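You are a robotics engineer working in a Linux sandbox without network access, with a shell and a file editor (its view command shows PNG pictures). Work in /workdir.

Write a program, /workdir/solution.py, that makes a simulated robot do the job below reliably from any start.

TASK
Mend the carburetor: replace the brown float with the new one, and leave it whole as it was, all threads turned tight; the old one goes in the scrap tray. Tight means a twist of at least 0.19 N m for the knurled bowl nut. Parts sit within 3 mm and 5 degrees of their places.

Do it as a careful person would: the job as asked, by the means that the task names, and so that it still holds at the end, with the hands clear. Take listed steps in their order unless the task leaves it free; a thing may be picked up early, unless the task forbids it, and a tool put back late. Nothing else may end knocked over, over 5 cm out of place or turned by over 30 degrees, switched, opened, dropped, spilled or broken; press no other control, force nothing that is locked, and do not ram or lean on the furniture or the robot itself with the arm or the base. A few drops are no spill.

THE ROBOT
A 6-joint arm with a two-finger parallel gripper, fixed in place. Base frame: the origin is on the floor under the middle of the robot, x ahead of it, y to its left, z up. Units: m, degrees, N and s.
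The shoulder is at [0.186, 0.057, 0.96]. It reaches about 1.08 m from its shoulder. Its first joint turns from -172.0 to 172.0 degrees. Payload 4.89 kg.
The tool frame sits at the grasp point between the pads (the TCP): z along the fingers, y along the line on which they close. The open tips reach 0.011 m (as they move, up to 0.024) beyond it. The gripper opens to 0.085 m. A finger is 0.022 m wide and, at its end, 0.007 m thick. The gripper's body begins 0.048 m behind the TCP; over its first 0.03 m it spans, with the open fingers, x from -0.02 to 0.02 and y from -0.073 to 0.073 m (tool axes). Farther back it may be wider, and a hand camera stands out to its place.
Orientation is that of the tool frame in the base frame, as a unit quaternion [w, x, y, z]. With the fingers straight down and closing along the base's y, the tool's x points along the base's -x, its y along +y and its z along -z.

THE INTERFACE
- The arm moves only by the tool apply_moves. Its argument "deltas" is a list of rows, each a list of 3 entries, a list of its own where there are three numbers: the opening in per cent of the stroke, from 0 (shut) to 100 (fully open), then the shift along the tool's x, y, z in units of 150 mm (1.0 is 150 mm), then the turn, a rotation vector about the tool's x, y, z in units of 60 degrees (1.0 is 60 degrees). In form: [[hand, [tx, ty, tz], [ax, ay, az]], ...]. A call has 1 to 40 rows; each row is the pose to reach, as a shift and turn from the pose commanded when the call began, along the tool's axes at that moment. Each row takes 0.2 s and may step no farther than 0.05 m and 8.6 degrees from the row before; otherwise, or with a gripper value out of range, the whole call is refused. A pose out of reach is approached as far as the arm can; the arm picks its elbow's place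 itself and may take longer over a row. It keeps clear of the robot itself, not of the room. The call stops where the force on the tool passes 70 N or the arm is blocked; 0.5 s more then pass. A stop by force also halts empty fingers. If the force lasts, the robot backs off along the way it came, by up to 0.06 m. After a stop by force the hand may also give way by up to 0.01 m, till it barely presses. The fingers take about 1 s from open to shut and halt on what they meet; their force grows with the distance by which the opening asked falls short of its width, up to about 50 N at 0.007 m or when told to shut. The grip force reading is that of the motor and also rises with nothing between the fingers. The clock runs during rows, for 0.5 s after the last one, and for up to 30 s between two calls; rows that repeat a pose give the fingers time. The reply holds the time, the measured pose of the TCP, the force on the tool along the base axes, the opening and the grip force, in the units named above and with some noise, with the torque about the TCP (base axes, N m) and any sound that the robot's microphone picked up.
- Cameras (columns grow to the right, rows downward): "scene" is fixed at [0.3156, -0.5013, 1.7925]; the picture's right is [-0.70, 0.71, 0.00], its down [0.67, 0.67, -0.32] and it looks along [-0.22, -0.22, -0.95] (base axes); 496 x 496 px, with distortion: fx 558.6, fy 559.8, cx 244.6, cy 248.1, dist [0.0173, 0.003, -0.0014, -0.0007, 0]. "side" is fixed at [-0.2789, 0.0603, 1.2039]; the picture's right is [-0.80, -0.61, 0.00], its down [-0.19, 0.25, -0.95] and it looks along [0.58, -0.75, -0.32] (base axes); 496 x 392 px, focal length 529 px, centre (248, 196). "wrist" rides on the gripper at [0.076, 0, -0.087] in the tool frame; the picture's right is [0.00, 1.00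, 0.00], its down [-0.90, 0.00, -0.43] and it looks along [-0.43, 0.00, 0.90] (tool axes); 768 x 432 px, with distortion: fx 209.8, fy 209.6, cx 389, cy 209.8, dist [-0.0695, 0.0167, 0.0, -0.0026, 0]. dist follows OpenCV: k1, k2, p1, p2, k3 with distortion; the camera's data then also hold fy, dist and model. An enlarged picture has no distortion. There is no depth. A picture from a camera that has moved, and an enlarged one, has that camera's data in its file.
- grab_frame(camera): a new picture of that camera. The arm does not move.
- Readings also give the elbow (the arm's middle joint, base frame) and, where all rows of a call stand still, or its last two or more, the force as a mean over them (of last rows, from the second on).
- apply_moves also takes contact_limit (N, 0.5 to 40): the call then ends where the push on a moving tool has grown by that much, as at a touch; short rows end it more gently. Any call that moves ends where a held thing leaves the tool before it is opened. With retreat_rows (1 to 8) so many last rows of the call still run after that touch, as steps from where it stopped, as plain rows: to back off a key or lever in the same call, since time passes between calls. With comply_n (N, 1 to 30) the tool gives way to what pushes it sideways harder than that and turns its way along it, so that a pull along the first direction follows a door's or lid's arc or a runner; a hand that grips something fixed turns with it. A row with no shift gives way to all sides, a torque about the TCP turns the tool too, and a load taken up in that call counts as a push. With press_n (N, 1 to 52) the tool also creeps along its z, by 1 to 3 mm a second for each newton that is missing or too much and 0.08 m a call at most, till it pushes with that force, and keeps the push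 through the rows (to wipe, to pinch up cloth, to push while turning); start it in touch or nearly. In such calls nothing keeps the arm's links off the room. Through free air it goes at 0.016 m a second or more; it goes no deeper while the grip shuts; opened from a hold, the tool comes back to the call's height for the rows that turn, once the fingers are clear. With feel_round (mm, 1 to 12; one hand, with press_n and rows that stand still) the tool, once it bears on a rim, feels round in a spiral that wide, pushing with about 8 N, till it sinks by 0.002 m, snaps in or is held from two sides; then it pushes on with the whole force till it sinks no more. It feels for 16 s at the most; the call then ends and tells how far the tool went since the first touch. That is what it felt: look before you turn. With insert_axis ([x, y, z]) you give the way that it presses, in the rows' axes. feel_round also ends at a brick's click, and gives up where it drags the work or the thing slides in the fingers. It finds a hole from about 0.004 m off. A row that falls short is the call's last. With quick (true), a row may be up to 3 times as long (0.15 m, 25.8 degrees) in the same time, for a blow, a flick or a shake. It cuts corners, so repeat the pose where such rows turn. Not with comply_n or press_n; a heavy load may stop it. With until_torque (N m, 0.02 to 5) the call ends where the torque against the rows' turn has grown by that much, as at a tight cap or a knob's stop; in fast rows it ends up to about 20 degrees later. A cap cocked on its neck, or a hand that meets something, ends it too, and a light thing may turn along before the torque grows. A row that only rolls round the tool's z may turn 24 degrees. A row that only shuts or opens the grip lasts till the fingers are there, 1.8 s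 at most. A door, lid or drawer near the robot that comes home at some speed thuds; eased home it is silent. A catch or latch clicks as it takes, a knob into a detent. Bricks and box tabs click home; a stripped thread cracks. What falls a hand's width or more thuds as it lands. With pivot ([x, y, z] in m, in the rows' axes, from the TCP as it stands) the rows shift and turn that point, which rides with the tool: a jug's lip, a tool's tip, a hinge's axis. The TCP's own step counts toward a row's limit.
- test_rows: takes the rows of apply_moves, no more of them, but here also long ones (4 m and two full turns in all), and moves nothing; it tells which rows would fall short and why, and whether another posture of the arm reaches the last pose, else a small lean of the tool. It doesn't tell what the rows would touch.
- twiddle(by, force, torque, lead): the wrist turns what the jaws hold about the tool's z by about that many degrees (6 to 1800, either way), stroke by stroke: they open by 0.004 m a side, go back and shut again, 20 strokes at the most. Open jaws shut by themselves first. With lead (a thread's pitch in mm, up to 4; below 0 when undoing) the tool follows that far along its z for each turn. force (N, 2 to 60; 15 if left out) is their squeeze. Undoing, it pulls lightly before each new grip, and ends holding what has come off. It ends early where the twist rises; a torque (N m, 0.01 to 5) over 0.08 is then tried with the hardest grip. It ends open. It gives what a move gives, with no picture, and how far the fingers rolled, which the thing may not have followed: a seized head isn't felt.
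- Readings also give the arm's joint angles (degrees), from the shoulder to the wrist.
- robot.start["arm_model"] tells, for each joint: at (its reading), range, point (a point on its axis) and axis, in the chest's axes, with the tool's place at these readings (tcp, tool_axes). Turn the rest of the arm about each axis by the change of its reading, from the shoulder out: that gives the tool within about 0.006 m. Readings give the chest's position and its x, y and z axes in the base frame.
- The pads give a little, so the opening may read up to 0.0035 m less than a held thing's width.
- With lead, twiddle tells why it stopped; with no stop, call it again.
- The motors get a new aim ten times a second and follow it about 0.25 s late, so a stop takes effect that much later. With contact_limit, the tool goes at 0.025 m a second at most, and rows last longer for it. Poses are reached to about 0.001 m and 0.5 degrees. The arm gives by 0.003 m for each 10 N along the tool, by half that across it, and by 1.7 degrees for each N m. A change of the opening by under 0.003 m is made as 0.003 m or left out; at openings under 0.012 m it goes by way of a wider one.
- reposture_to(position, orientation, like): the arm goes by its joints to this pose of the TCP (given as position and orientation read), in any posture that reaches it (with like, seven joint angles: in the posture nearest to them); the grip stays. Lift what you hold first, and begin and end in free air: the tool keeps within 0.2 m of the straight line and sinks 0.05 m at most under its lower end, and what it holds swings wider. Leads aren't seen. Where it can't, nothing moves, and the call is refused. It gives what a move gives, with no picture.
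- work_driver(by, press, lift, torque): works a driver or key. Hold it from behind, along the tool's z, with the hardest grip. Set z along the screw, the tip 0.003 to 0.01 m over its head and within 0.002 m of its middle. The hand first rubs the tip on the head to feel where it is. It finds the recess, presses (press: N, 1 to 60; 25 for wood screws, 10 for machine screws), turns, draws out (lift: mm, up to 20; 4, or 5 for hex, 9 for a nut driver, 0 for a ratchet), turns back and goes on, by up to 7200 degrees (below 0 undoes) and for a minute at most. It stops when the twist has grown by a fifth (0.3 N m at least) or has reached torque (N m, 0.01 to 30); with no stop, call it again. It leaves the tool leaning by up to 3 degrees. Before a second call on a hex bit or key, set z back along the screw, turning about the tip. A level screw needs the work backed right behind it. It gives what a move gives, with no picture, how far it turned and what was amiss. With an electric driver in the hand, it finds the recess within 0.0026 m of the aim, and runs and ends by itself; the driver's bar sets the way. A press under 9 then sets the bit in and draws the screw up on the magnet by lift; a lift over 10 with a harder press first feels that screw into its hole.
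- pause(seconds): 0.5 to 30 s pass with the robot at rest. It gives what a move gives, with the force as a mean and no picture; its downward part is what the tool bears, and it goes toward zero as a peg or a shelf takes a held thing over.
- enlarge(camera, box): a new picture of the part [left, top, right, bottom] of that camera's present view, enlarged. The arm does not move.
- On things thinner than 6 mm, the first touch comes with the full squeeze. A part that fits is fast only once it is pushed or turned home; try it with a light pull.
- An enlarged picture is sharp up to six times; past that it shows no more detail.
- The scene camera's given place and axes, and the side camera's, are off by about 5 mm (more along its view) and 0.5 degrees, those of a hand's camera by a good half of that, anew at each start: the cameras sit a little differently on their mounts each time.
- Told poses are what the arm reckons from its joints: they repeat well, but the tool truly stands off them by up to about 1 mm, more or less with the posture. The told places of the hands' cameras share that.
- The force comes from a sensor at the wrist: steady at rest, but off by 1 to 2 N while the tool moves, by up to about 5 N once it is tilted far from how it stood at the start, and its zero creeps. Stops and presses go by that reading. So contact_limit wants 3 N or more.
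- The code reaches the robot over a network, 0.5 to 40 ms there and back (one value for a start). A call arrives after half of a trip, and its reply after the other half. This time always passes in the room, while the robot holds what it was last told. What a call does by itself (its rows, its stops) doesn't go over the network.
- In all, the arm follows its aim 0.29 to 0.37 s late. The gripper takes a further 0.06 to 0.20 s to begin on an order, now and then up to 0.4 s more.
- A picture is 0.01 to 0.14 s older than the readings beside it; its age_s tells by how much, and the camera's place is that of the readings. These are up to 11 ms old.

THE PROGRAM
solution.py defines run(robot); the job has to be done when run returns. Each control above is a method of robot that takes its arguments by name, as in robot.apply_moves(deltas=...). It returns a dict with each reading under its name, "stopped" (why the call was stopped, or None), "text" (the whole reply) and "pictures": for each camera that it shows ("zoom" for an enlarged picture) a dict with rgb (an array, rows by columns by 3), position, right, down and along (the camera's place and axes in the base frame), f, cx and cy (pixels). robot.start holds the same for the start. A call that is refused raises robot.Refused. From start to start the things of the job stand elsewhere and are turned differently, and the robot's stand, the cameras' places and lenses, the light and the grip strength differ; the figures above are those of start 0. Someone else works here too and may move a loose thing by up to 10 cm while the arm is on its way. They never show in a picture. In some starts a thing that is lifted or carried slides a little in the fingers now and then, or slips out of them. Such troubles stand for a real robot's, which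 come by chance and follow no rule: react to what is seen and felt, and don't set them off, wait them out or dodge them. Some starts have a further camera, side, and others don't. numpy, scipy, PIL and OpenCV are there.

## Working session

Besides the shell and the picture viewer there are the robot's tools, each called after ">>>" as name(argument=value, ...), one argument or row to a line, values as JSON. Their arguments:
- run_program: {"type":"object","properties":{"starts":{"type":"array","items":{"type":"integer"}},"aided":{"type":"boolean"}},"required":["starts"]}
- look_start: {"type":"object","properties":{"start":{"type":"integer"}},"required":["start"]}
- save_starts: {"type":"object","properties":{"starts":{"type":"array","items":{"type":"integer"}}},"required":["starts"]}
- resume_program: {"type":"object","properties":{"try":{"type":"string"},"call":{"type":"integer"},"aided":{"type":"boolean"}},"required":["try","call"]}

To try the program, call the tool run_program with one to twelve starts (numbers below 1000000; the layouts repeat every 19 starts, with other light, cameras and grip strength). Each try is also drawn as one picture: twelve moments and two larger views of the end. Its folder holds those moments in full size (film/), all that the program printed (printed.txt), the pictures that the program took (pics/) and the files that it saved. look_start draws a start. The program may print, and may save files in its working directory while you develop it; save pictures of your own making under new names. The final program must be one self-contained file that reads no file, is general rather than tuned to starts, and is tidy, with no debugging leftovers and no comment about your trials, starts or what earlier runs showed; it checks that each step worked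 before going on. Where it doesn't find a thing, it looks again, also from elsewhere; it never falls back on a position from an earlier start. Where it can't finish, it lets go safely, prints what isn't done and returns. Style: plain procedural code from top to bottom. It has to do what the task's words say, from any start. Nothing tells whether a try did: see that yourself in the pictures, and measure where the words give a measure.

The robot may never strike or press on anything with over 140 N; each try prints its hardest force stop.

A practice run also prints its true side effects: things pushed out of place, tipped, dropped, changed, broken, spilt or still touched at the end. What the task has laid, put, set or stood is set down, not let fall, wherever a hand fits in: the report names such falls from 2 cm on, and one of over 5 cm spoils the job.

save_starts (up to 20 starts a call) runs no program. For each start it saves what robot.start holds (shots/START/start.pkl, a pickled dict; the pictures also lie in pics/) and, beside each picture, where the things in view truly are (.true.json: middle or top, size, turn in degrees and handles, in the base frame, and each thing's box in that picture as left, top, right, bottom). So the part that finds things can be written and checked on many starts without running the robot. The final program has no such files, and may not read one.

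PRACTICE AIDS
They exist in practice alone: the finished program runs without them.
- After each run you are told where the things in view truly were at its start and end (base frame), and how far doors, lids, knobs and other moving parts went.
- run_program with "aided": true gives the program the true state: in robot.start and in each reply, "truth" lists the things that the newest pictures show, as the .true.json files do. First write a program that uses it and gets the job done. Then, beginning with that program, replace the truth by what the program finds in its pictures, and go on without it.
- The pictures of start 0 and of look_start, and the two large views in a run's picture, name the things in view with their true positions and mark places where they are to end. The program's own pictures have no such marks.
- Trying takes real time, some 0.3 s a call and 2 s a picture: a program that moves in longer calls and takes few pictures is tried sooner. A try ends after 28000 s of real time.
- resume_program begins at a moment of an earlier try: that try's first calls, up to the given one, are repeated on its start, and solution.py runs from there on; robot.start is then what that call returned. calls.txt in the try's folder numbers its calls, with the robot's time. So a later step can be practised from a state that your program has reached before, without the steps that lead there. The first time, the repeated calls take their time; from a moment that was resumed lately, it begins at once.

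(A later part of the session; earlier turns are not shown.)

View /tmp/m1.png

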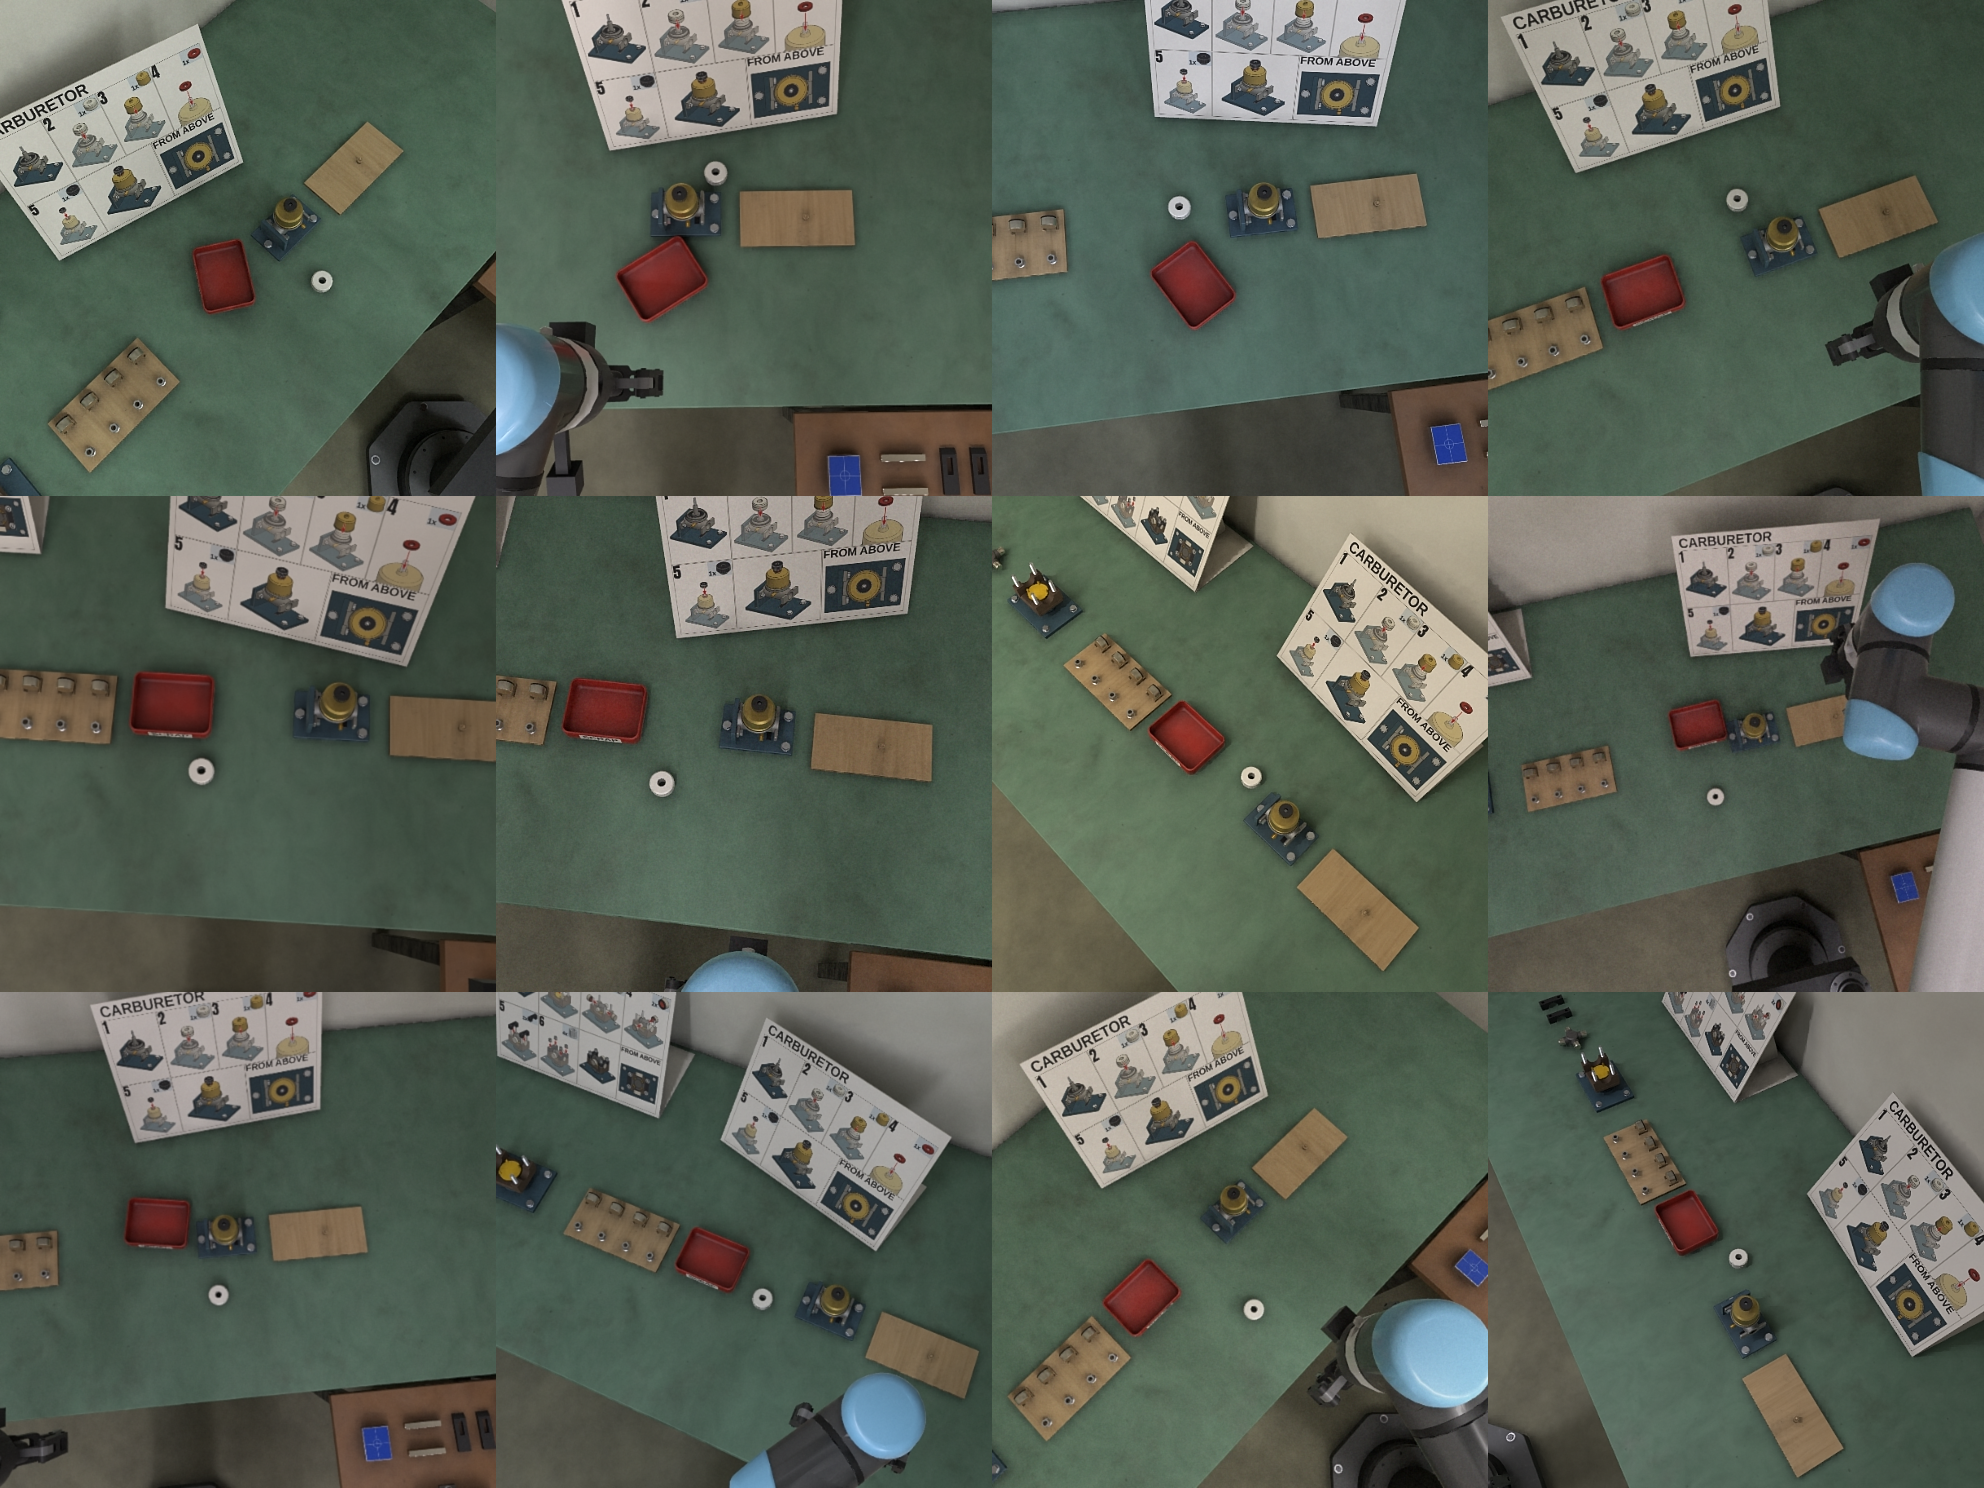

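View /tmp/m2.png

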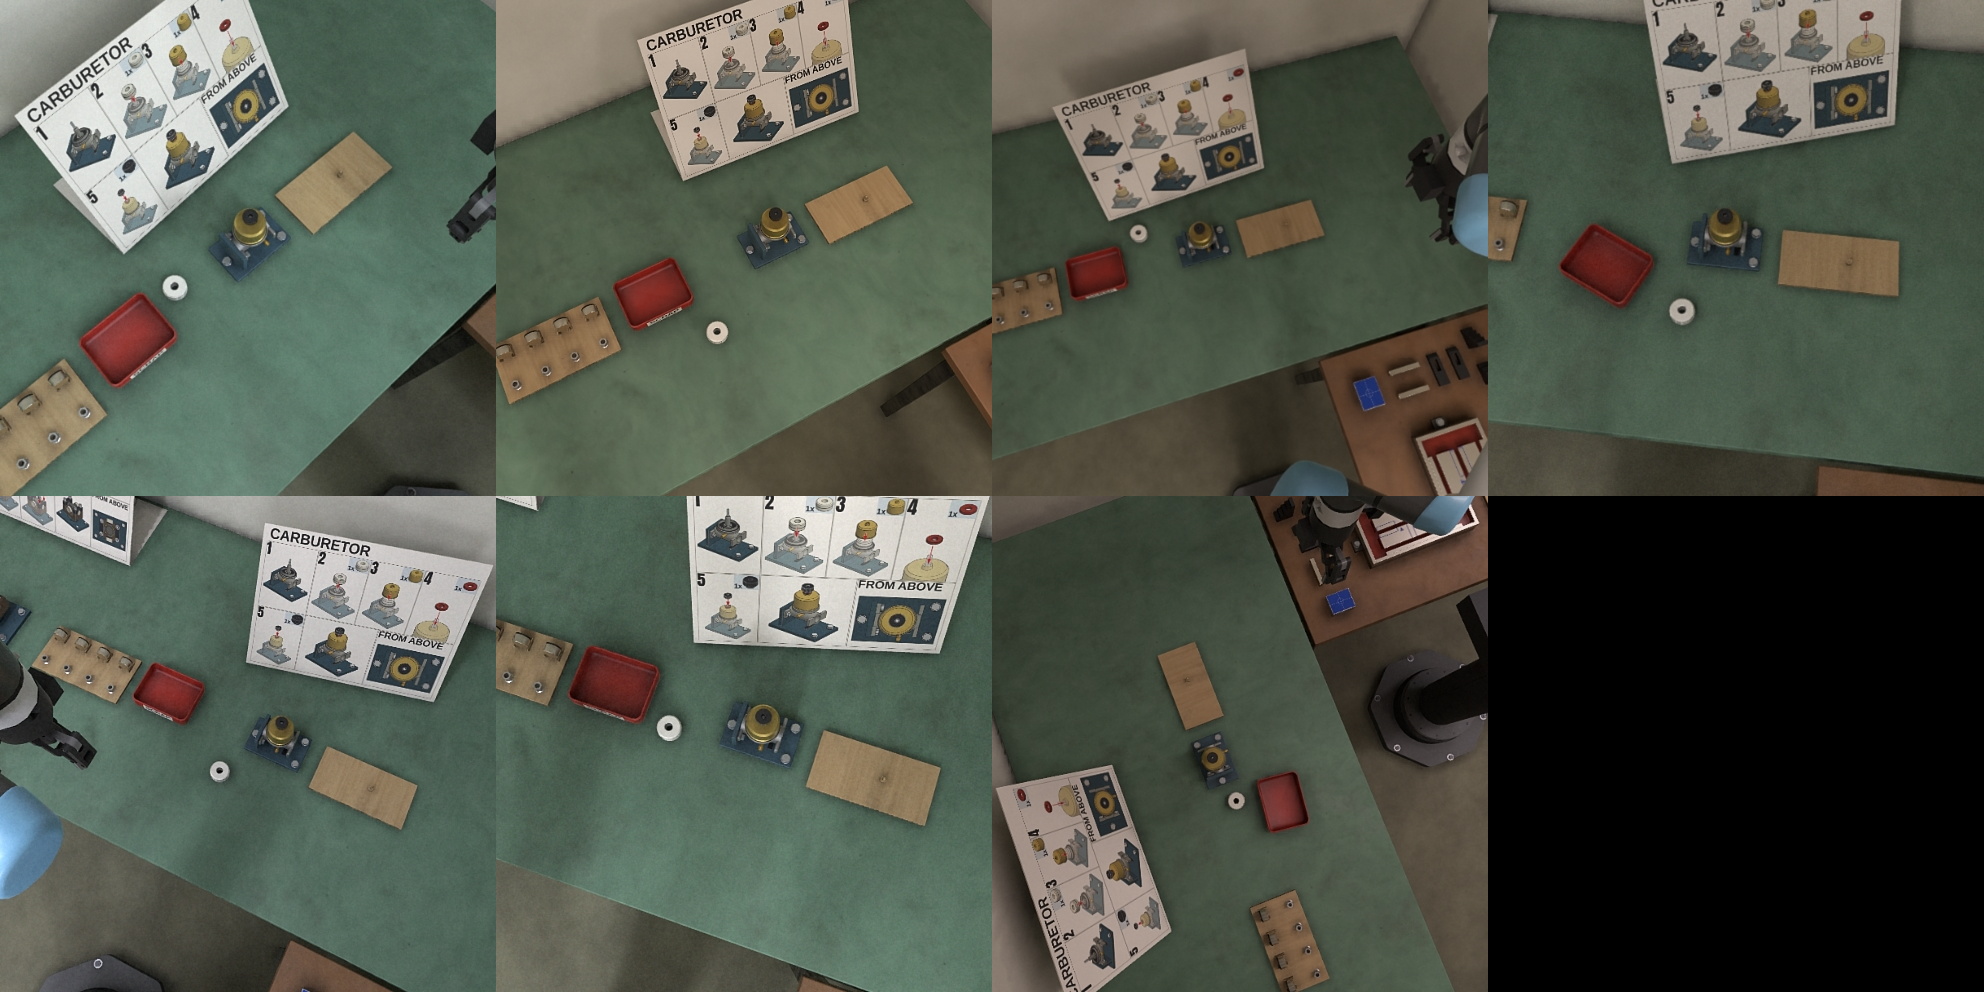

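```bash
mkdir -p /workdir/dev && cd /workdir && cat > dev/base.py <<'E'
import numpy as np, cv2
from scipy.spatial.transform import Rotation as Rot
np.set_printoptions(precision=4, suppress=True, linewidth=200)

S = {}

def quat_R(q):
    return Rot.from_quat([q[1], q[2], q[3], q[0]]).as_matrix()

def down_R(yaw, tilt=0.0):
    """yaw: heading of the way the camera looks (tool -x)."""
    return Rot.from_euler('z', yaw, degrees=True).as_matrix() @ Rot.from_euler('y', -tilt, degrees=True).as_matrix() @ np.diag([-1.0, 1, -1])

def init(robot):
    S['robot'] = robot
    S['p'] = np.array(robot.start['position'], float)
    S['R'] = quat_R(robot.start['orientation'])
    S['g'] = 100.0 * min(1, robot.start['finger_gap'] / 0.085)
    S['last'] = robot.start

def show(tag, r):
    print(tag, '|', r['text'].replace('\n', '; '))

def rows_to(p, R, g, step=0.04, astep=8.0, hold=0):
    d = S['R'].T @ (np.array(p) - S['p'])
    rv = Rot.from_matrix(S['R'].T @ R).as_rotvec(degrees=True)
    n = int(max(1, np.ceil(np.linalg.norm(d) / step), np.ceil(np.linalg.norm(rv) / astep)))
    rows = [[float(g), (d * k / n / 0.15).tolist(), (rv * k / n / 60).tolist()] for k in range(1, n + 1)]
    return rows + [rows[-1]] * hold

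def move(p=None, R=None, g=None, step=0.04, astep=8.0, hold=0, tag='move', **kw):
    p = S['p'] if p is None else np.array(p, float)
    R = S['R'] if R is None else R
    g = S['g'] if g is None else g
    rows = rows_to(p, R, g, step, astep, hold)
    r = S['robot'].apply_moves(deltas=rows, **kw)
    S['g'] = g
    if r['stopped'] or 'press_n' in kw or 'comply_n' in kw:
        S['p'] = np.array(r['position']); S['R'] = quat_R(r['orientation'])
    else:
        S['p'] = p; S['R'] = R
    S['last'] = r
    show(tag, r)
    return r

def project(pic, P):
    P = np.atleast_2d(P) - pic['position']
    z = P @ pic['along']; x = P @ pic['right'] / z; y = P @ pic['down'] / z
    if 'dist' in pic:
        k1, k2, p1, p2, k3 = pic['dist']
        r2 = x * x + y * y
        s = 1 + k1 * r2 + k2 * r2 ** 2 + k3 * r2 ** 3
        x, y = x * s + 2 * p1 * x * y + p2 * (r2 + 2 * x * x), y * s + p1 * (r2 + 2 * y * y) + 2 * p2 * x * y
    return np.stack([pic['cx'] + pic['f'] * x, pic['cy'] + pic.get('fy', pic['f']) * y], 1)

def zoom_at(cam, P, half, pic=None):
    robot = S['robot']
    if pic is None:
        pic = robot.grab_frame(camera=cam)['pictures'][cam]
    u, v = project(pic, P)[0]
    h, w = pic['rgb'].shape[:2]
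    u = min(max(u, half), w - half); v = min(max(v, half), h - half)
    r = robot.enlarge(camera=cam, box=[int(u - half), int(v - half), int(u + half), int(v + half)])
    return r['pictures']['zoom']

def truth(r, name):
    for t in r.get('truth', []) if isinstance(r.get('truth', []), list) else []:
        if t['name'] == name: return t
E
cat > dev/e1.py <<'E'
def run(robot):
    init(robot)
    print(robot.start.get('truth'))
    r = robot.enlarge(camera='scene', box=[0,20,250,270]); print({k:(v if k!='pictures' else {c:{a:(b.shape if a=='rgb' else b) for a,b in p.items()} for c,p in v.items()}) for k,v in r.items()})
    robot.enlarge(camera='side', box=[310,95,496,280])
    robot.enlarge(camera='side', box=[370,235,470,335])
    robot.enlarge(camera='scene', box=[245,185,328,268])
    C = np.array([-0.02,-0.725,0.85])
    r = move(C+[0,0.06,0.16], down_R(-90))
    print({k:(v if k!='pictures' else {c:{a:(b.shape if a=='rgb' else b) for a,b in p.items()} for c,p in v.items()}) for k,v in r.items()})
    zoom_at('wrist', C, 60)
    r = move(C+[0,0.05,0.06], down_R(-90,30))
    zoom_at('wrist', C, 70)
    r = move(C+[0,0.07,0.02], down_R(-90,55))
    zoom_at('wrist', C, 70)
    zoom_at('wrist', C+[0,0,-0.05], 120)
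    pic = robot.grab_frame(camera='wrist')
    r = move(C+[0,0.0,0.16], down_R(-90,30))
    robot.grab_frame(camera='wrist')
    r = move(C+[0,0.0,0.04], down_R(-90,0))
    zoom_at('wrist', C, 70)
    B = np.array([-0.235,-0.715,0.76])
    r = move(B+[0,0.0,0.16], down_R(-90,0))
    zoom_at('wrist', B, 100)
    r = move(B+[0,0.06,0.06], down_R(-90,30))
    zoom_at('wrist', B, 50)
    F = np.array([0.015,-0.598,0.75])
    r = move(B+[0,0.06,0.2], down_R(-90,0))
    r = move(F+[0,0.0,0.2], down_R(-90,0))
    r = move(F+[0,0.0,0.05], down_R(-90,0))
    zoom_at('wrist', F, 60)
E
cat dev/base.py dev/e1.py > solution.py
```

```text
(no output)
```

>>> run_program(
  starts=[0],
  aided=true,
)

```text
start 0: the program ran to its end; ended at 17 s after 32 calls; force stops 0; side effects: none; picture: runs/002_start0/film.png
truly, at the start (base frame, m): new float middle [0.015, -0.598, 0.75], turned 4.0 degrees; float bowl middle [-0.02, -0.725, 0.826], turned -180.0 degrees; knurled bowl nut middle [-0.02, -0.725, 0.854], turned -180.0 degrees; scrap tray top [0.142, -0.739, 0.744], turned 57.0 degrees
truly, at the end (base frame, m): new float middle [0.015, -0.598, 0.75], turned 4.0 degrees; float bowl middle [-0.02, -0.725, 0.826], turned -180.0 degrees; knurled bowl nut middle [-0.02, -0.725, 0.854], turned -180.0 degrees; scrap tray top [0.142, -0.739, 0.744], turned 57.0 degrees; scrap tray middle [0.142, -0.739, 0.755], turned 57.0 degrees; tall flange nut middle [0.361, -0.681, 0.754], turned -180.0 degrees; bearing cup middle [0.361, -0.747, 0.761], turned -180.0 degrees; tall flange nut middle [0.417, -0.681, 0.754], turned -180.0 degrees; bearing cup middle [0.417, -0.747, 0.761], turned -180.0 degrees; joint parts board middle [0.445, -0.715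, 0.747], turned -180.0 degrees; tall flange nut middle [0.473, -0.681, 0.754], turned -180.0 degrees; bearing cup middle [0.473, -0.747, 0.761], turned -180.0 degrees; tall flange nut middle [0.529, -0.681, 0.754], turned -180.0 degrees; bearing cup middle [0.529, -0.747, 0.761], turned -180.0 degrees; carburetor leaflet middle [0.116, -1.034, 0.873], turned 165.0 degrees
on: [-0.119, 0.696, 0.699, 0.117]; wrist_force: [1.2, 0.8, 1.0]; moment: [-0.17, 0.21, 0.03]; finger_gap: 0.0851; gripper_force: 0.2; joint angles: [-105.8, 65.8, 0.0, 4.0, 51.3, 95.4, -15.1]; elbow: [-0.0391, -0.3749, 1.1338]; out of reach, approached as far as the arm can: row 1 (row 1: joint 3 at its end (1 is at the shoulder); short by 0.013 m and 0.0 degrees); joints allow a turn about the tool's z of: [190.0, -160.0]; chest position: [0.0001, 0.0, 0.9599]; chest axes: [[1.0, 0.0, 0.0], [0.0, 1.0, 0.0], [0.0, 0.0, 1.0]]
move | clock: 11.5; position: [-0.0441, -0.6914, 0.9404]; orientation: [0.053, 0.704, 0.706, -0.054]; wrist_force: [0.0, -0.4, 0.3]; moment: [0.06, -0.01, -0.02]; finger_gap: 0.0851; gripper_force: 0.2; joint angles: [-110.7, 27.7, 0.0, 88.2, 124.1, 87.0, -20.5]; elbow: [-0.0028, -0.1871, 1.3361]; out of reach, approached as far as the arm can: row 4 (row 4: the arm would meet the robot's body; short by 0.007 m and 2.0 degrees); joints allow a turn about the tool's z of: [190.0, -150.0]; chest position: [0.0001, 0.0001, 0.9599]; chest axes: [[1.0, 0.0, 0.0], [0.0, 1.0, 0.0], [0.0, 0.0, 1.0]]
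move | clock: 13.6; position: [-0.0432, -0.7408, 1.0704]; orientation: [-0.128, 0.695, 0.696, 0.126]; wrist_force: [2.4, 0.3, 0.3]; moment: [-0.03, 0.36, 0.09]; finger_gap: 0.0851; gripper_force: 0.0; joint angles: [-106.3, 62.0, 0.0, 2.0, 44.2, 95.9, -15.3]; elbow: [-0.0391, -0.362, 1.1591]; joints allow a turn about the tool's z of: [190.0, -160.0]; chest position: [0.0001, 0.0, 0.9599]; chest axes: [[1.0, 0.0, 0.0], [0.0, 1.0, 0.0], [0.0, 0.0, 1.0]]
move | clock: 15.7; position: [0.2067, -0.6841, 1.0811]; orientation: [-0.131, 0.695, 0.695, 0.128]; wrist_force: [1.2, 0.0, 1.6]; moment: [-0.08, 0.21, 0.05]; finger_gap: 0.0851; gripper_force: 0.1; joint angles: [-89.0, 44.3, 0.0, 34.2, 57.3, 89.9, 1.0]; elbow: [0.072, -0.2961, 1.2641]; joints allow a turn about the tool's z of: [170.0, -170.0]; chest position: [0.0002, 0.0, 0.9599]; chest axes: [[1.0, 0.0001, 0.0], [-0.0001, 1.0, 0.0], [0.0, 0.0, 1.0]]
move | clock: 17.2; position: [0.2064, -0.6308, 0.9415]; orientation: [-0.131, 0.695, 0.695, 0.129]; wrist_force: [1.3, 0.0, 0.3]; moment: [-0.03, 0.21, 0.08]; finger_gap: 0.0851; gripper_force: 0.1; joint angles: [-89.0, 35.8, 0.0, 69.1, 83.7, 89.7, 1.0]; elbow: [0.0711, -0.2491, 1.305]; joints allow a turn about the tool's z of: [170.0, -170.0]; chest position: [0.0001, 0.0, 0.9599]; chest axes: [[1.0, 0.0, 0.0], [0.0, 1.0, 0.0], [0.0, 0.0, 1.0]]
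```

```bash
cd /workdir && ls -R runs/002_start0 && cat runs/002_start0/printed.txt | cut -c1-900 && cat runs/002_start0/calls.txt | cut -c1-200
```

```text
runs/002_start0:
calls.txt
film
film.png
pics
printed.txt
solution.py

runs/002_start0/film:
00_0s.png
01_0s.png
02_6s.png
03_6s.png
04_6s.png
05_11s.png
06_11s.png
07_17s.png
08_17s.png
09_17s.png
10_17s.png
11_17s.png

runs/002_start0/pics:
000_scene.json
000_scene.png
000_side.json
000_side.png
000_wrist.json
000_wrist.png
001_zoom.json
001_zoom.png
002_zoom.json
002_zoom.png
003_zoom.json
003_zoom.png
004_zoom.json
004_zoom.png
006_wrist.json
006_wrist.png
007_zoom.json
007_zoom.png
009_wrist.json
009_wrist.png
010_zoom.json
010_zoom.png
013_wrist.json
013_wrist.png
014_zoom.json
014_zoom.png
015_wrist.json
015_wrist.png
016_zoom.json
016_zoom.png
017_wrist.json
017_wrist.png
019_wrist.json
019_wrist.png
021_wrist.json
021_wrist.png
022_zoom.json
022_zoom.png
024_wrist.json
024_wrist.png
025_zoom.json
025_zoom.png
028_wrist.json
028_wrist.png
029_zoom.json
029_zoom.png
034_wrist.json
034_wrist.png
035_zoom.json
035_zoom.png
[{'name': 'new float', 'centre': [0.015, -0.598, 0.75], 'size': [0.04, 0.04, 0.02], 'yaw': 4.0, 'tilt': 0, 'foot_top_z': [0.74, 0.76]}, {'name': 'float bowl', 'centre': [-0.02, -0.725, 0.826], 'size': [0.052, 0.052, 0.036], 'yaw': -180.0, 'tilt': 0, 'foot_top_z': [0.808, 0.844]}, {'name': 'knurled bowl nut', 'centre': [-0.02, -0.725, 0.854], 'size': [0.025, 0.025, 0.015], 'yaw': -180.0, 'tilt': 0, 'foot_top_z': [0.847, 0.862]}, {'name': 'scrap tray', 'top': [0.142, -0.739, 0.744], 'size': [0.12, 0.09], 'yaw': 57.0}]
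{'stopped': None, 'text': '1.99 times; it has an f, cx and cy of its own', '1.99 times; it has an f, cx and cy of its own': '', 'truth': [{'name': 'new float', 'centre': [0.015, -0.598, 0.75], 'size': [0.04, 0.04, 0.02], 'yaw': 4.0, 'tilt': 0, 'foot_top_z': [0.74, 0.76]}, {'name': 'float bowl', 'centre': [-0.02, -0.725, 0.826], 'size': [0.052, 0.052, 0.036], 'yaw': -180.0, 'tilt': 0, 'foot_top_z': [0.808, 0.844]}, {'name': 'knurled bowl nut', 'centre': [-0.02, -0.725, 0.854], 'size': [0.025, 0.025, 0.015], 'yaw': -180.0, 'tilt': 0, 'foot_top_z': [0.847, 0.862]}, {'name': 'scrap tray', 'top': [0.142, -0.739, 0.744], 'size': [0.12, 0.09], 'yaw': 57.0}], 'pictures': {'zoom': {'position': array([ 0.3156, -0.5013,  1.7925]), 'right': array([-0.7035,  0.7107,  0.    ]), 'down': array([ 0.6744,  0.6677, -0.3152]), 'along': array([-0.224 , -0.2217, -0.949 ]), 'f': 1112.7, 'cx': 485.1, 'cy': 451.
move | clock: 3.6; position: [-0.0203, -0.6651, 1.0101]; orientation: [-0.001, 0.707, 0.707, 0.0]; wrist_force: [0.8, 0.5, -0.3]; moment: [-0.04, 0.11, -0.01]; finger_gap: 0.0851; gripper_force: 0.1; joint angles: [-108.4, 24.5, 0.0, 79.5, 103.9, 90.1, -18.4]; elbow: [0.0109, -0.1689, 1.3469]; joints allow a turn about the tool's z of: [190.0, -150.0]; chest position: [0.0001, 0.0, 0.9599]; chest axes: [[1.0, -0.0001, 0.0], [0.0001, 1.0, 0.0], [0.0, 0.0, 1.0]]
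{'stopped': None, 'text': "clock: 3.6\nposition: [-0.0203, -0.6651, 1.0101]\norientation: [-0.001, 0.707, 0.707, 0.0]\nwrist_force: [0.8, 0.5, -0.3]\nmoment: [-0.04, 0.11, -0.01]\nfinger_gap: 0.0851\ngripper_force: 0.1\njoint angles: [-108.4, 24.5, 0.0, 79.5, 103.9, 90.1, -18.4]\nelbow: [0.0109, -0.1689, 1.3469]\njoints allow a turn about the tool's z of: [190.0, -150.0]\nchest position: [0.0001, 0.0, 0.9599]\nchest axes: [[1.0, -0.0001, 0.0], [0.0001, 1.0, 0.0], [0.0, 0.0, 1.0]]", 'clock': 3.6, 'position': [-0.0203, -0.6651, 1.0101], 'orientation': [-0.001, 0.707, 0.707, 0.0], 'wrist_force': [0.8, 0.5, -0.3], 'moment': [-0.04, 0.11, -0.01], 'finger_gap': 0.0851, 'gripper_force': 0.1, 'joint angles': [-108.4, 24.5, 0.0, 79.5, 103.9, 90.1, -18.4], 'elbow': [0.0109, -0.1689, 1.3469], "joints allow a turn about the tool's z of": [190.0, -150.0], 'chest position': [0.0001, 0.0, 0.9599], 'che
move | clock: 4.6; position: [-0.0198, -0.667, 0.9902]; orientation: [0.036, 0.707, 0.706, -0.036]; wrist_force: [0.1, -0.2, 0.5]; moment: [0.03, 0.03, -0.02]; finger_gap: 0.0851; gripper_force: 0.0; joint angles: [-109.0, 22.7, 0.0, 86.8, 115.1, 88.1, -18.8]; elbow: [0.0129, -0.1569, 1.352]; out of reach, approached as far as the arm can: row 1 (row 1: the arm would meet the robot's body; short by 0.005 m and 2.0 degrees); joints allow a turn about the tool's z of: [190.0, -150.0]; chest position: [0.0001, 0.0, 0.9599]; chest axes: [[1.0, 0.0, 0.0], [0.0, 1.0, 0.0], [0.0, 0.0, 1.0]]
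move | clock: 5.6; position: [-0.02, -0.6669, 0.9902]; orientation: [0.036, 0.707, 0.705, -0.038]; wrist_force: [-0.4, 0.2, 0.4]; moment: [-0.02, -0.04, -0.02]; finger_gap: 0.0851; gripper_force: 0.0; joint angles: [-109.0, 22.7, 0.0, 86.9, 115.2, 88.1, -18.8]; elbow: [0.0129, -0.1569, 1.352]; out of reach, approached as far as the arm can: row 1 (row 1: the arm would meet the robot's body; short by 0.011 m and 6.0 degrees); joints allow a turn about the tool's z of: [190.0, -150.0]; chest position: [0.0001, 0.0, 0.9599]; chest axes: [[1.0, 0.0, 0.0], [0.0, 1.0, 0.0], [0.0, 0.0, 1.0]]
move | clock: 7.6; position: [-0.0201, -0.7932, 1.0225]; orientation: [-0.09, 0.702, 0.7, 0.091]; wrist_force: [1.5, 0.5, 1.3]; moment: [-0.1, 0.23, 0.04]; finger_gap: 0.0851; gripper_force: 0.1; joint angles: [-104.3, 65.7, 0.0, 2.4, 53.8, 93.5, -13.7]; elbow: [-0.0289, -0.3771, 1.135]; out of reach, approached as far as the arm can: row 4 (row 4: joint 3 at its end (1 is at the shoulder); short by 0.027 m and 4.0 degrees); joints allow a turn about the tool's z of: [180.0, -160.0]; chest position: [0.0001, 0.0, 0.9599]; chest axes: [[1.0, 0.0, 0.0], [0.0, 1.0, 0.0], [0.0, 0.0, 1.0]]
move | clock: 8.6; position: [-0.0197, -0.7775, 1.0075]; orientation: [-0.119, 0.695, 0.699, 0.119]; wrist_force: [1.0, -0.2, 1.3]; moment: [-0.02, 0.16, 0.06]; finger_gap: 0.0851; gripper_force: 0.0; joint angles: [-104.2, 66.6, 0.0, 2.6, 50.4, 94.7, -13.8]; elbow: [-0.029, -0.3799, 1.1289]; out of reach, approached as far as the arm can: row 1 (row 1: joint 3 at its end (1 is at the shoulder); short by 0.008 m and 3.0 degrees); joints allow a turn about the tool's z of: [180.0, -160.0]; chest position: [0.0001, 0.0, 0.9599]; chest axes: [[1.0, 0.0, 0.0], [0.0, 1.0, 0.0], [0.0, 0.0, 1.0]]
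move | clock: 9.6; position: [-0.0432, -0.7751, 1.0099]; orientation: [-0.119, 0.696, 0.699, 0.117]; wrist_force: [1.2, 0.8, 1.0]; moment: [-0.17, 0.21, 0.03]; finger_gap: 0.0851; gripper_force: 0.2; joint angles: [-105.8, 65.8, 0.0, 4.0, 51.3, 95.4, -15.1]; elbow: [-0.0391, -0.3749, 1.1338]; out of reach, approached as far as the arm can: row 1 (row 1: joint 3 at its end (1 is at the shoulder); short by 0.013 m and 0.0 degrees); joints allow a turn about the tool's z of: [190.0, -160.0]; chest position: [0.0001, 0.0, 0.9599]; chest axes: [[1.0, 0.0, 0.0], [0.0, 1.0, 0.0], [0.0, 0.0, 1.0]]
move | clock: 11.5; position: [-0.0441, -0.6914, 0.9404]; orientation: [0.053, 0.704, 0.706, -0.054]; wrist_force: [0.0, -0.4, 0.3]; moment: [0.06, -0.01, -0.02]; finger_gap: 0.0851; gripper_force: 0.2; joint angles: [-110.7, 27.7, 0.0, 88.2, 124.1, 87.0, -20.5]; elbow: [-0.0028, -0.1871, 1.3361]; out of reach, approached as far as the arm can: row 4 (row 4: the arm would meet the robot's body; short by 0.007 m and 2.0 degrees); joints allow a turn about the tool's z of: [190.0, -150.0]; chest position: [0.0001, 0.0001, 0.9599]; chest axes: [[1.0, 0.0, 0.0], [0.0, 1.0, 0.0], [0.0, 0.0, 1.0]]
move | clock: 13.6; position: [-0.0432, -0.7408, 1.0704]; orientation: [-0.128, 0.695, 0.696, 0.126]; wrist_force: [2.4, 0.3, 0.3]; moment: [-0.03, 0.36, 0.09]; finger_gap: 0.0851; gripper_force: 0.0; joint angles: [-106.3, 62.0, 0.0, 2.0, 44.2, 95.9, -15.3]; elbow: [-0.0391, -0.362, 1.1591]; joints allow a turn about the tool's z of: [190.0, -160.0]; chest position: [0.0001, 0.0, 0.9599]; chest axes: [[1.0, 0.0, 0.0], [0.0, 1.0, 0.0], [0.0, 0.0, 1.0]]
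move | clock: 15.7; position: [0.2067, -0.6841, 1.0811]; orientation: [-0.131, 0.695, 0.695, 0.128]; wrist_force: [1.2, 0.0, 1.6]; moment: [-0.08, 0.21, 0.05]; finger_gap: 0.0851; gripper_force: 0.1; joint angles: [-89.0, 44.3, 0.0, 34.2, 57.3, 89.9, 1.0]; elbow: [0.072, -0.2961, 1.2641]; joints allow a turn about the tool's z of: [170.0, -170.0]; chest position: [0.0002, 0.0, 0.9599]; chest axes: [[1.0, 0.0001, 0.0], [-0.0001, 1.0, 0.0], [0.0, 0.0, 1.0]]
move | clock: 17.2; position: [0.2064, -0.6308, 0.9415]; orientation: [-0.131, 0.695, 0.695, 0.129]; wrist_force: [1.3, 0.0, 0.3]; moment: [-0.03, 0.21, 0.08]; finger_gap: 0.0851; gripper_force: 0.1; joint angles: [-89.0, 35.8, 0.0, 69.1, 83.7, 89.7, 1.0]; elbow: [0.0711, -0.2491, 1.305]; joints allow a turn about the tool's z of: [170.0, -170.0]; chest position: [0.0001, 0.0, 0.9599]; chest axes: [[1.0, 0.0, 0.0], [0.0, 1.0, 0.0], [0.0, 0.0, 1.0]]
1 0.1 s enlarge
2 0.1 s enlarge
3 0.1 s enlarge
4 0.1 s enlarge
5 3.6 s apply_moves
6 3.6 s grab_frame
7 3.6 s enlarge
8 4.6 s apply_moves
9 4.6 s grab_frame
10 4.6 s enlarge
11 5.6 s apply_moves
12 5.6 s grab_frame
13 5.6 s enlarge
14 5.7 s grab_frame
15 5.7 s enlarge
16 5.8 s grab_frame
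17 7.6 s apply_moves
18 7.6 s grab_frame
19 8.6 s apply_moves
20 8.6 s grab_frame
21 8.6 s enlarge
22 9.6 s apply_moves
23 9.6 s grab_frame
24 9.6 s enlarge
25 11.5 s apply_moves
26 11.5 s grab_frame
27 11.5 s enlarge
28 13.6 s apply_moves
29 15.7 s apply_moves
30 17.2 s apply_moves
31 17.3 s grab_frame
32 17.3 s enlarge
```

View /workdir/runs/002_start0/film.png

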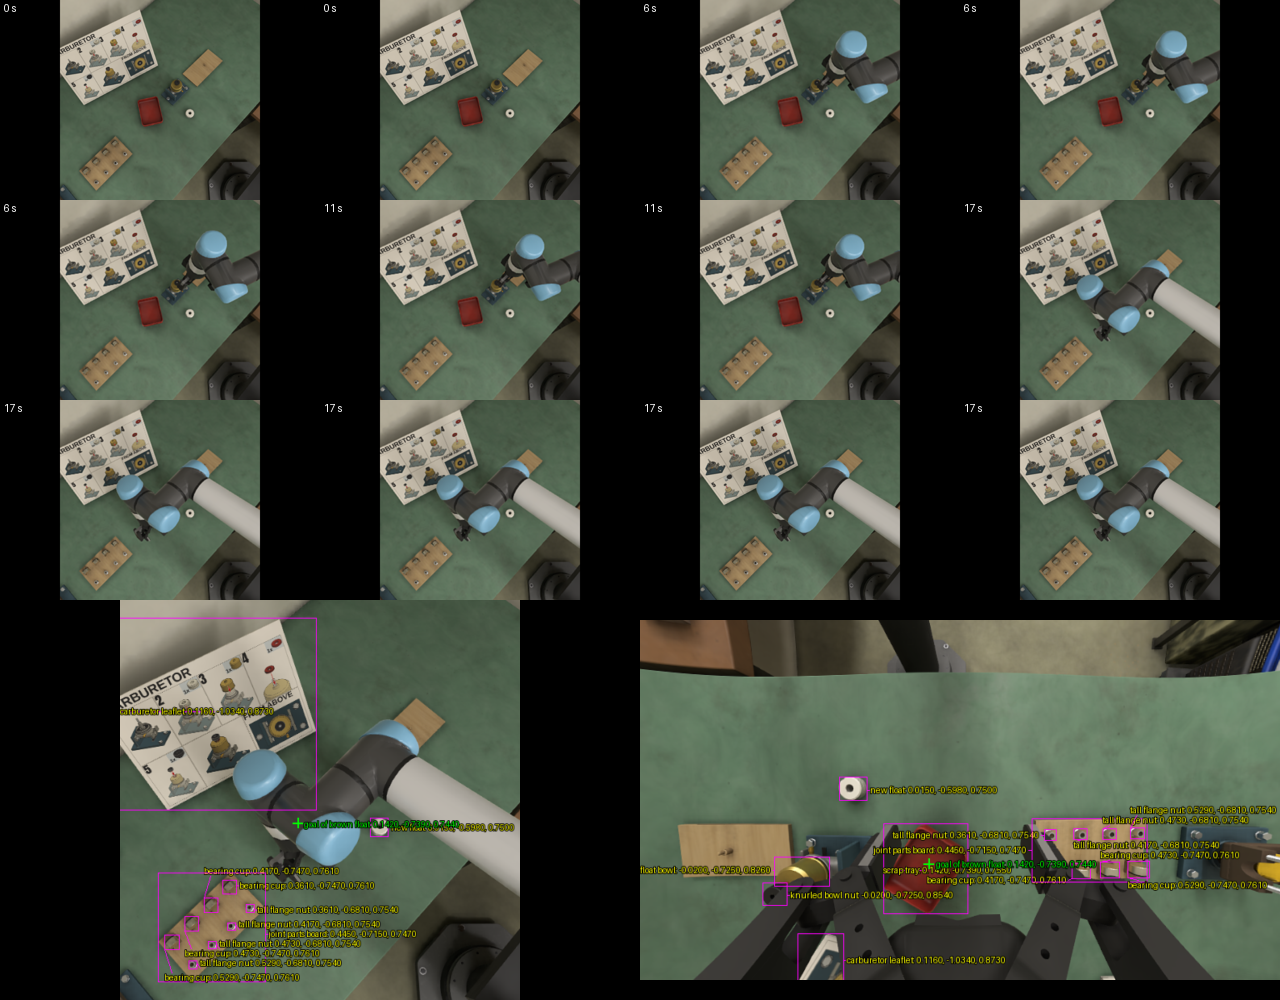

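```bash
cd /workdir && cat > dev/mont.py <<'E'
import sys, cv2, numpy as np, glob, os
out=sys.argv[1]; cols=int(sys.argv[2]); size=int(sys.argv[3]); fs=sys.argv[4:]
ims=[]
for f in fs:
    im=cv2.imread(f); h,w=im.shape[:2]; s=size/max(h,w)
    im=cv2.resize(im,(round(w*s),round(h*s)),interpolation=cv2.INTER_AREA if s<1 else cv2.INTER_CUBIC)
    ims.append((im,f))
H=max(i.shape[0] for i,_ in ims); W=max(i.shape[1] for i,_ in ims)
t=[]
for im,f in ims:
    c=np.zeros((H,W,3),np.uint8); c[:im.shape[0],:im.shape[1]]=im
    p=f.split('/'); lab=(p[-3] if len(p)>2 else '')+' '+p[-1][:-4]
    cv2.putText(c,lab,(3,14),0,0.45,(0,255,255),1); t.append(c)
while len(t)%cols: t.append(t[0]*0)
cv2.imwrite(out,np.vstack([np.hstack(t[i:i+cols]) for i in range(0,len(t),cols)]))
E
P=runs/002_start0/pics; python3 dev/mont.py /tmp/m.png 3 520 $P/001_zoom.png $P/002_zoom.png $P/003_zoom.png $P/004_zoom.png $P/007_zoom.png $P/010_zoom.png $P/016_zoom.png $P/022_zoom.png $P/029_zoom.png; cat $P/007_zoom.json; python3 -c "
import cv2,glob
for f in sorted(glob.glob('$P/*zoom.png')): print(f,cv2.imread(f).shape)"
```

```text
{"position": [-0.0196, -0.5891, 1.0966], "right": [1.0, -0.0023, 0.0001], "down": [-0.0021, -0.903, 0.4298], "along": [-0.0009, -0.4298, -0.903], "f": 749.8, "cx": 386.9, "cy": 172.8, "age_s": 0.043}runs/002_start0/pics/001_zoom.png (496, 496, 3)
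runs/002_start0/pics/002_zoom.png (392, 496, 3)
runs/002_start0/pics/003_zoom.png (392, 496, 3)
runs/002_start0/pics/004_zoom.png (496, 496, 3)
runs/002_start0/pics/007_zoom.png (435, 768, 3)
runs/002_start0/pics/010_zoom.png (435, 768, 3)
runs/002_start0/pics/014_zoom.png (435, 768, 3)
runs/002_start0/pics/016_zoom.png (435, 768, 3)
runs/002_start0/pics/022_zoom.png (435, 768, 3)
runs/002_start0/pics/025_zoom.png (435, 768, 3)
runs/002_start0/pics/029_zoom.png (435, 768, 3)
runs/002_start0/pics/035_zoom.png (435, 768, 3)
```

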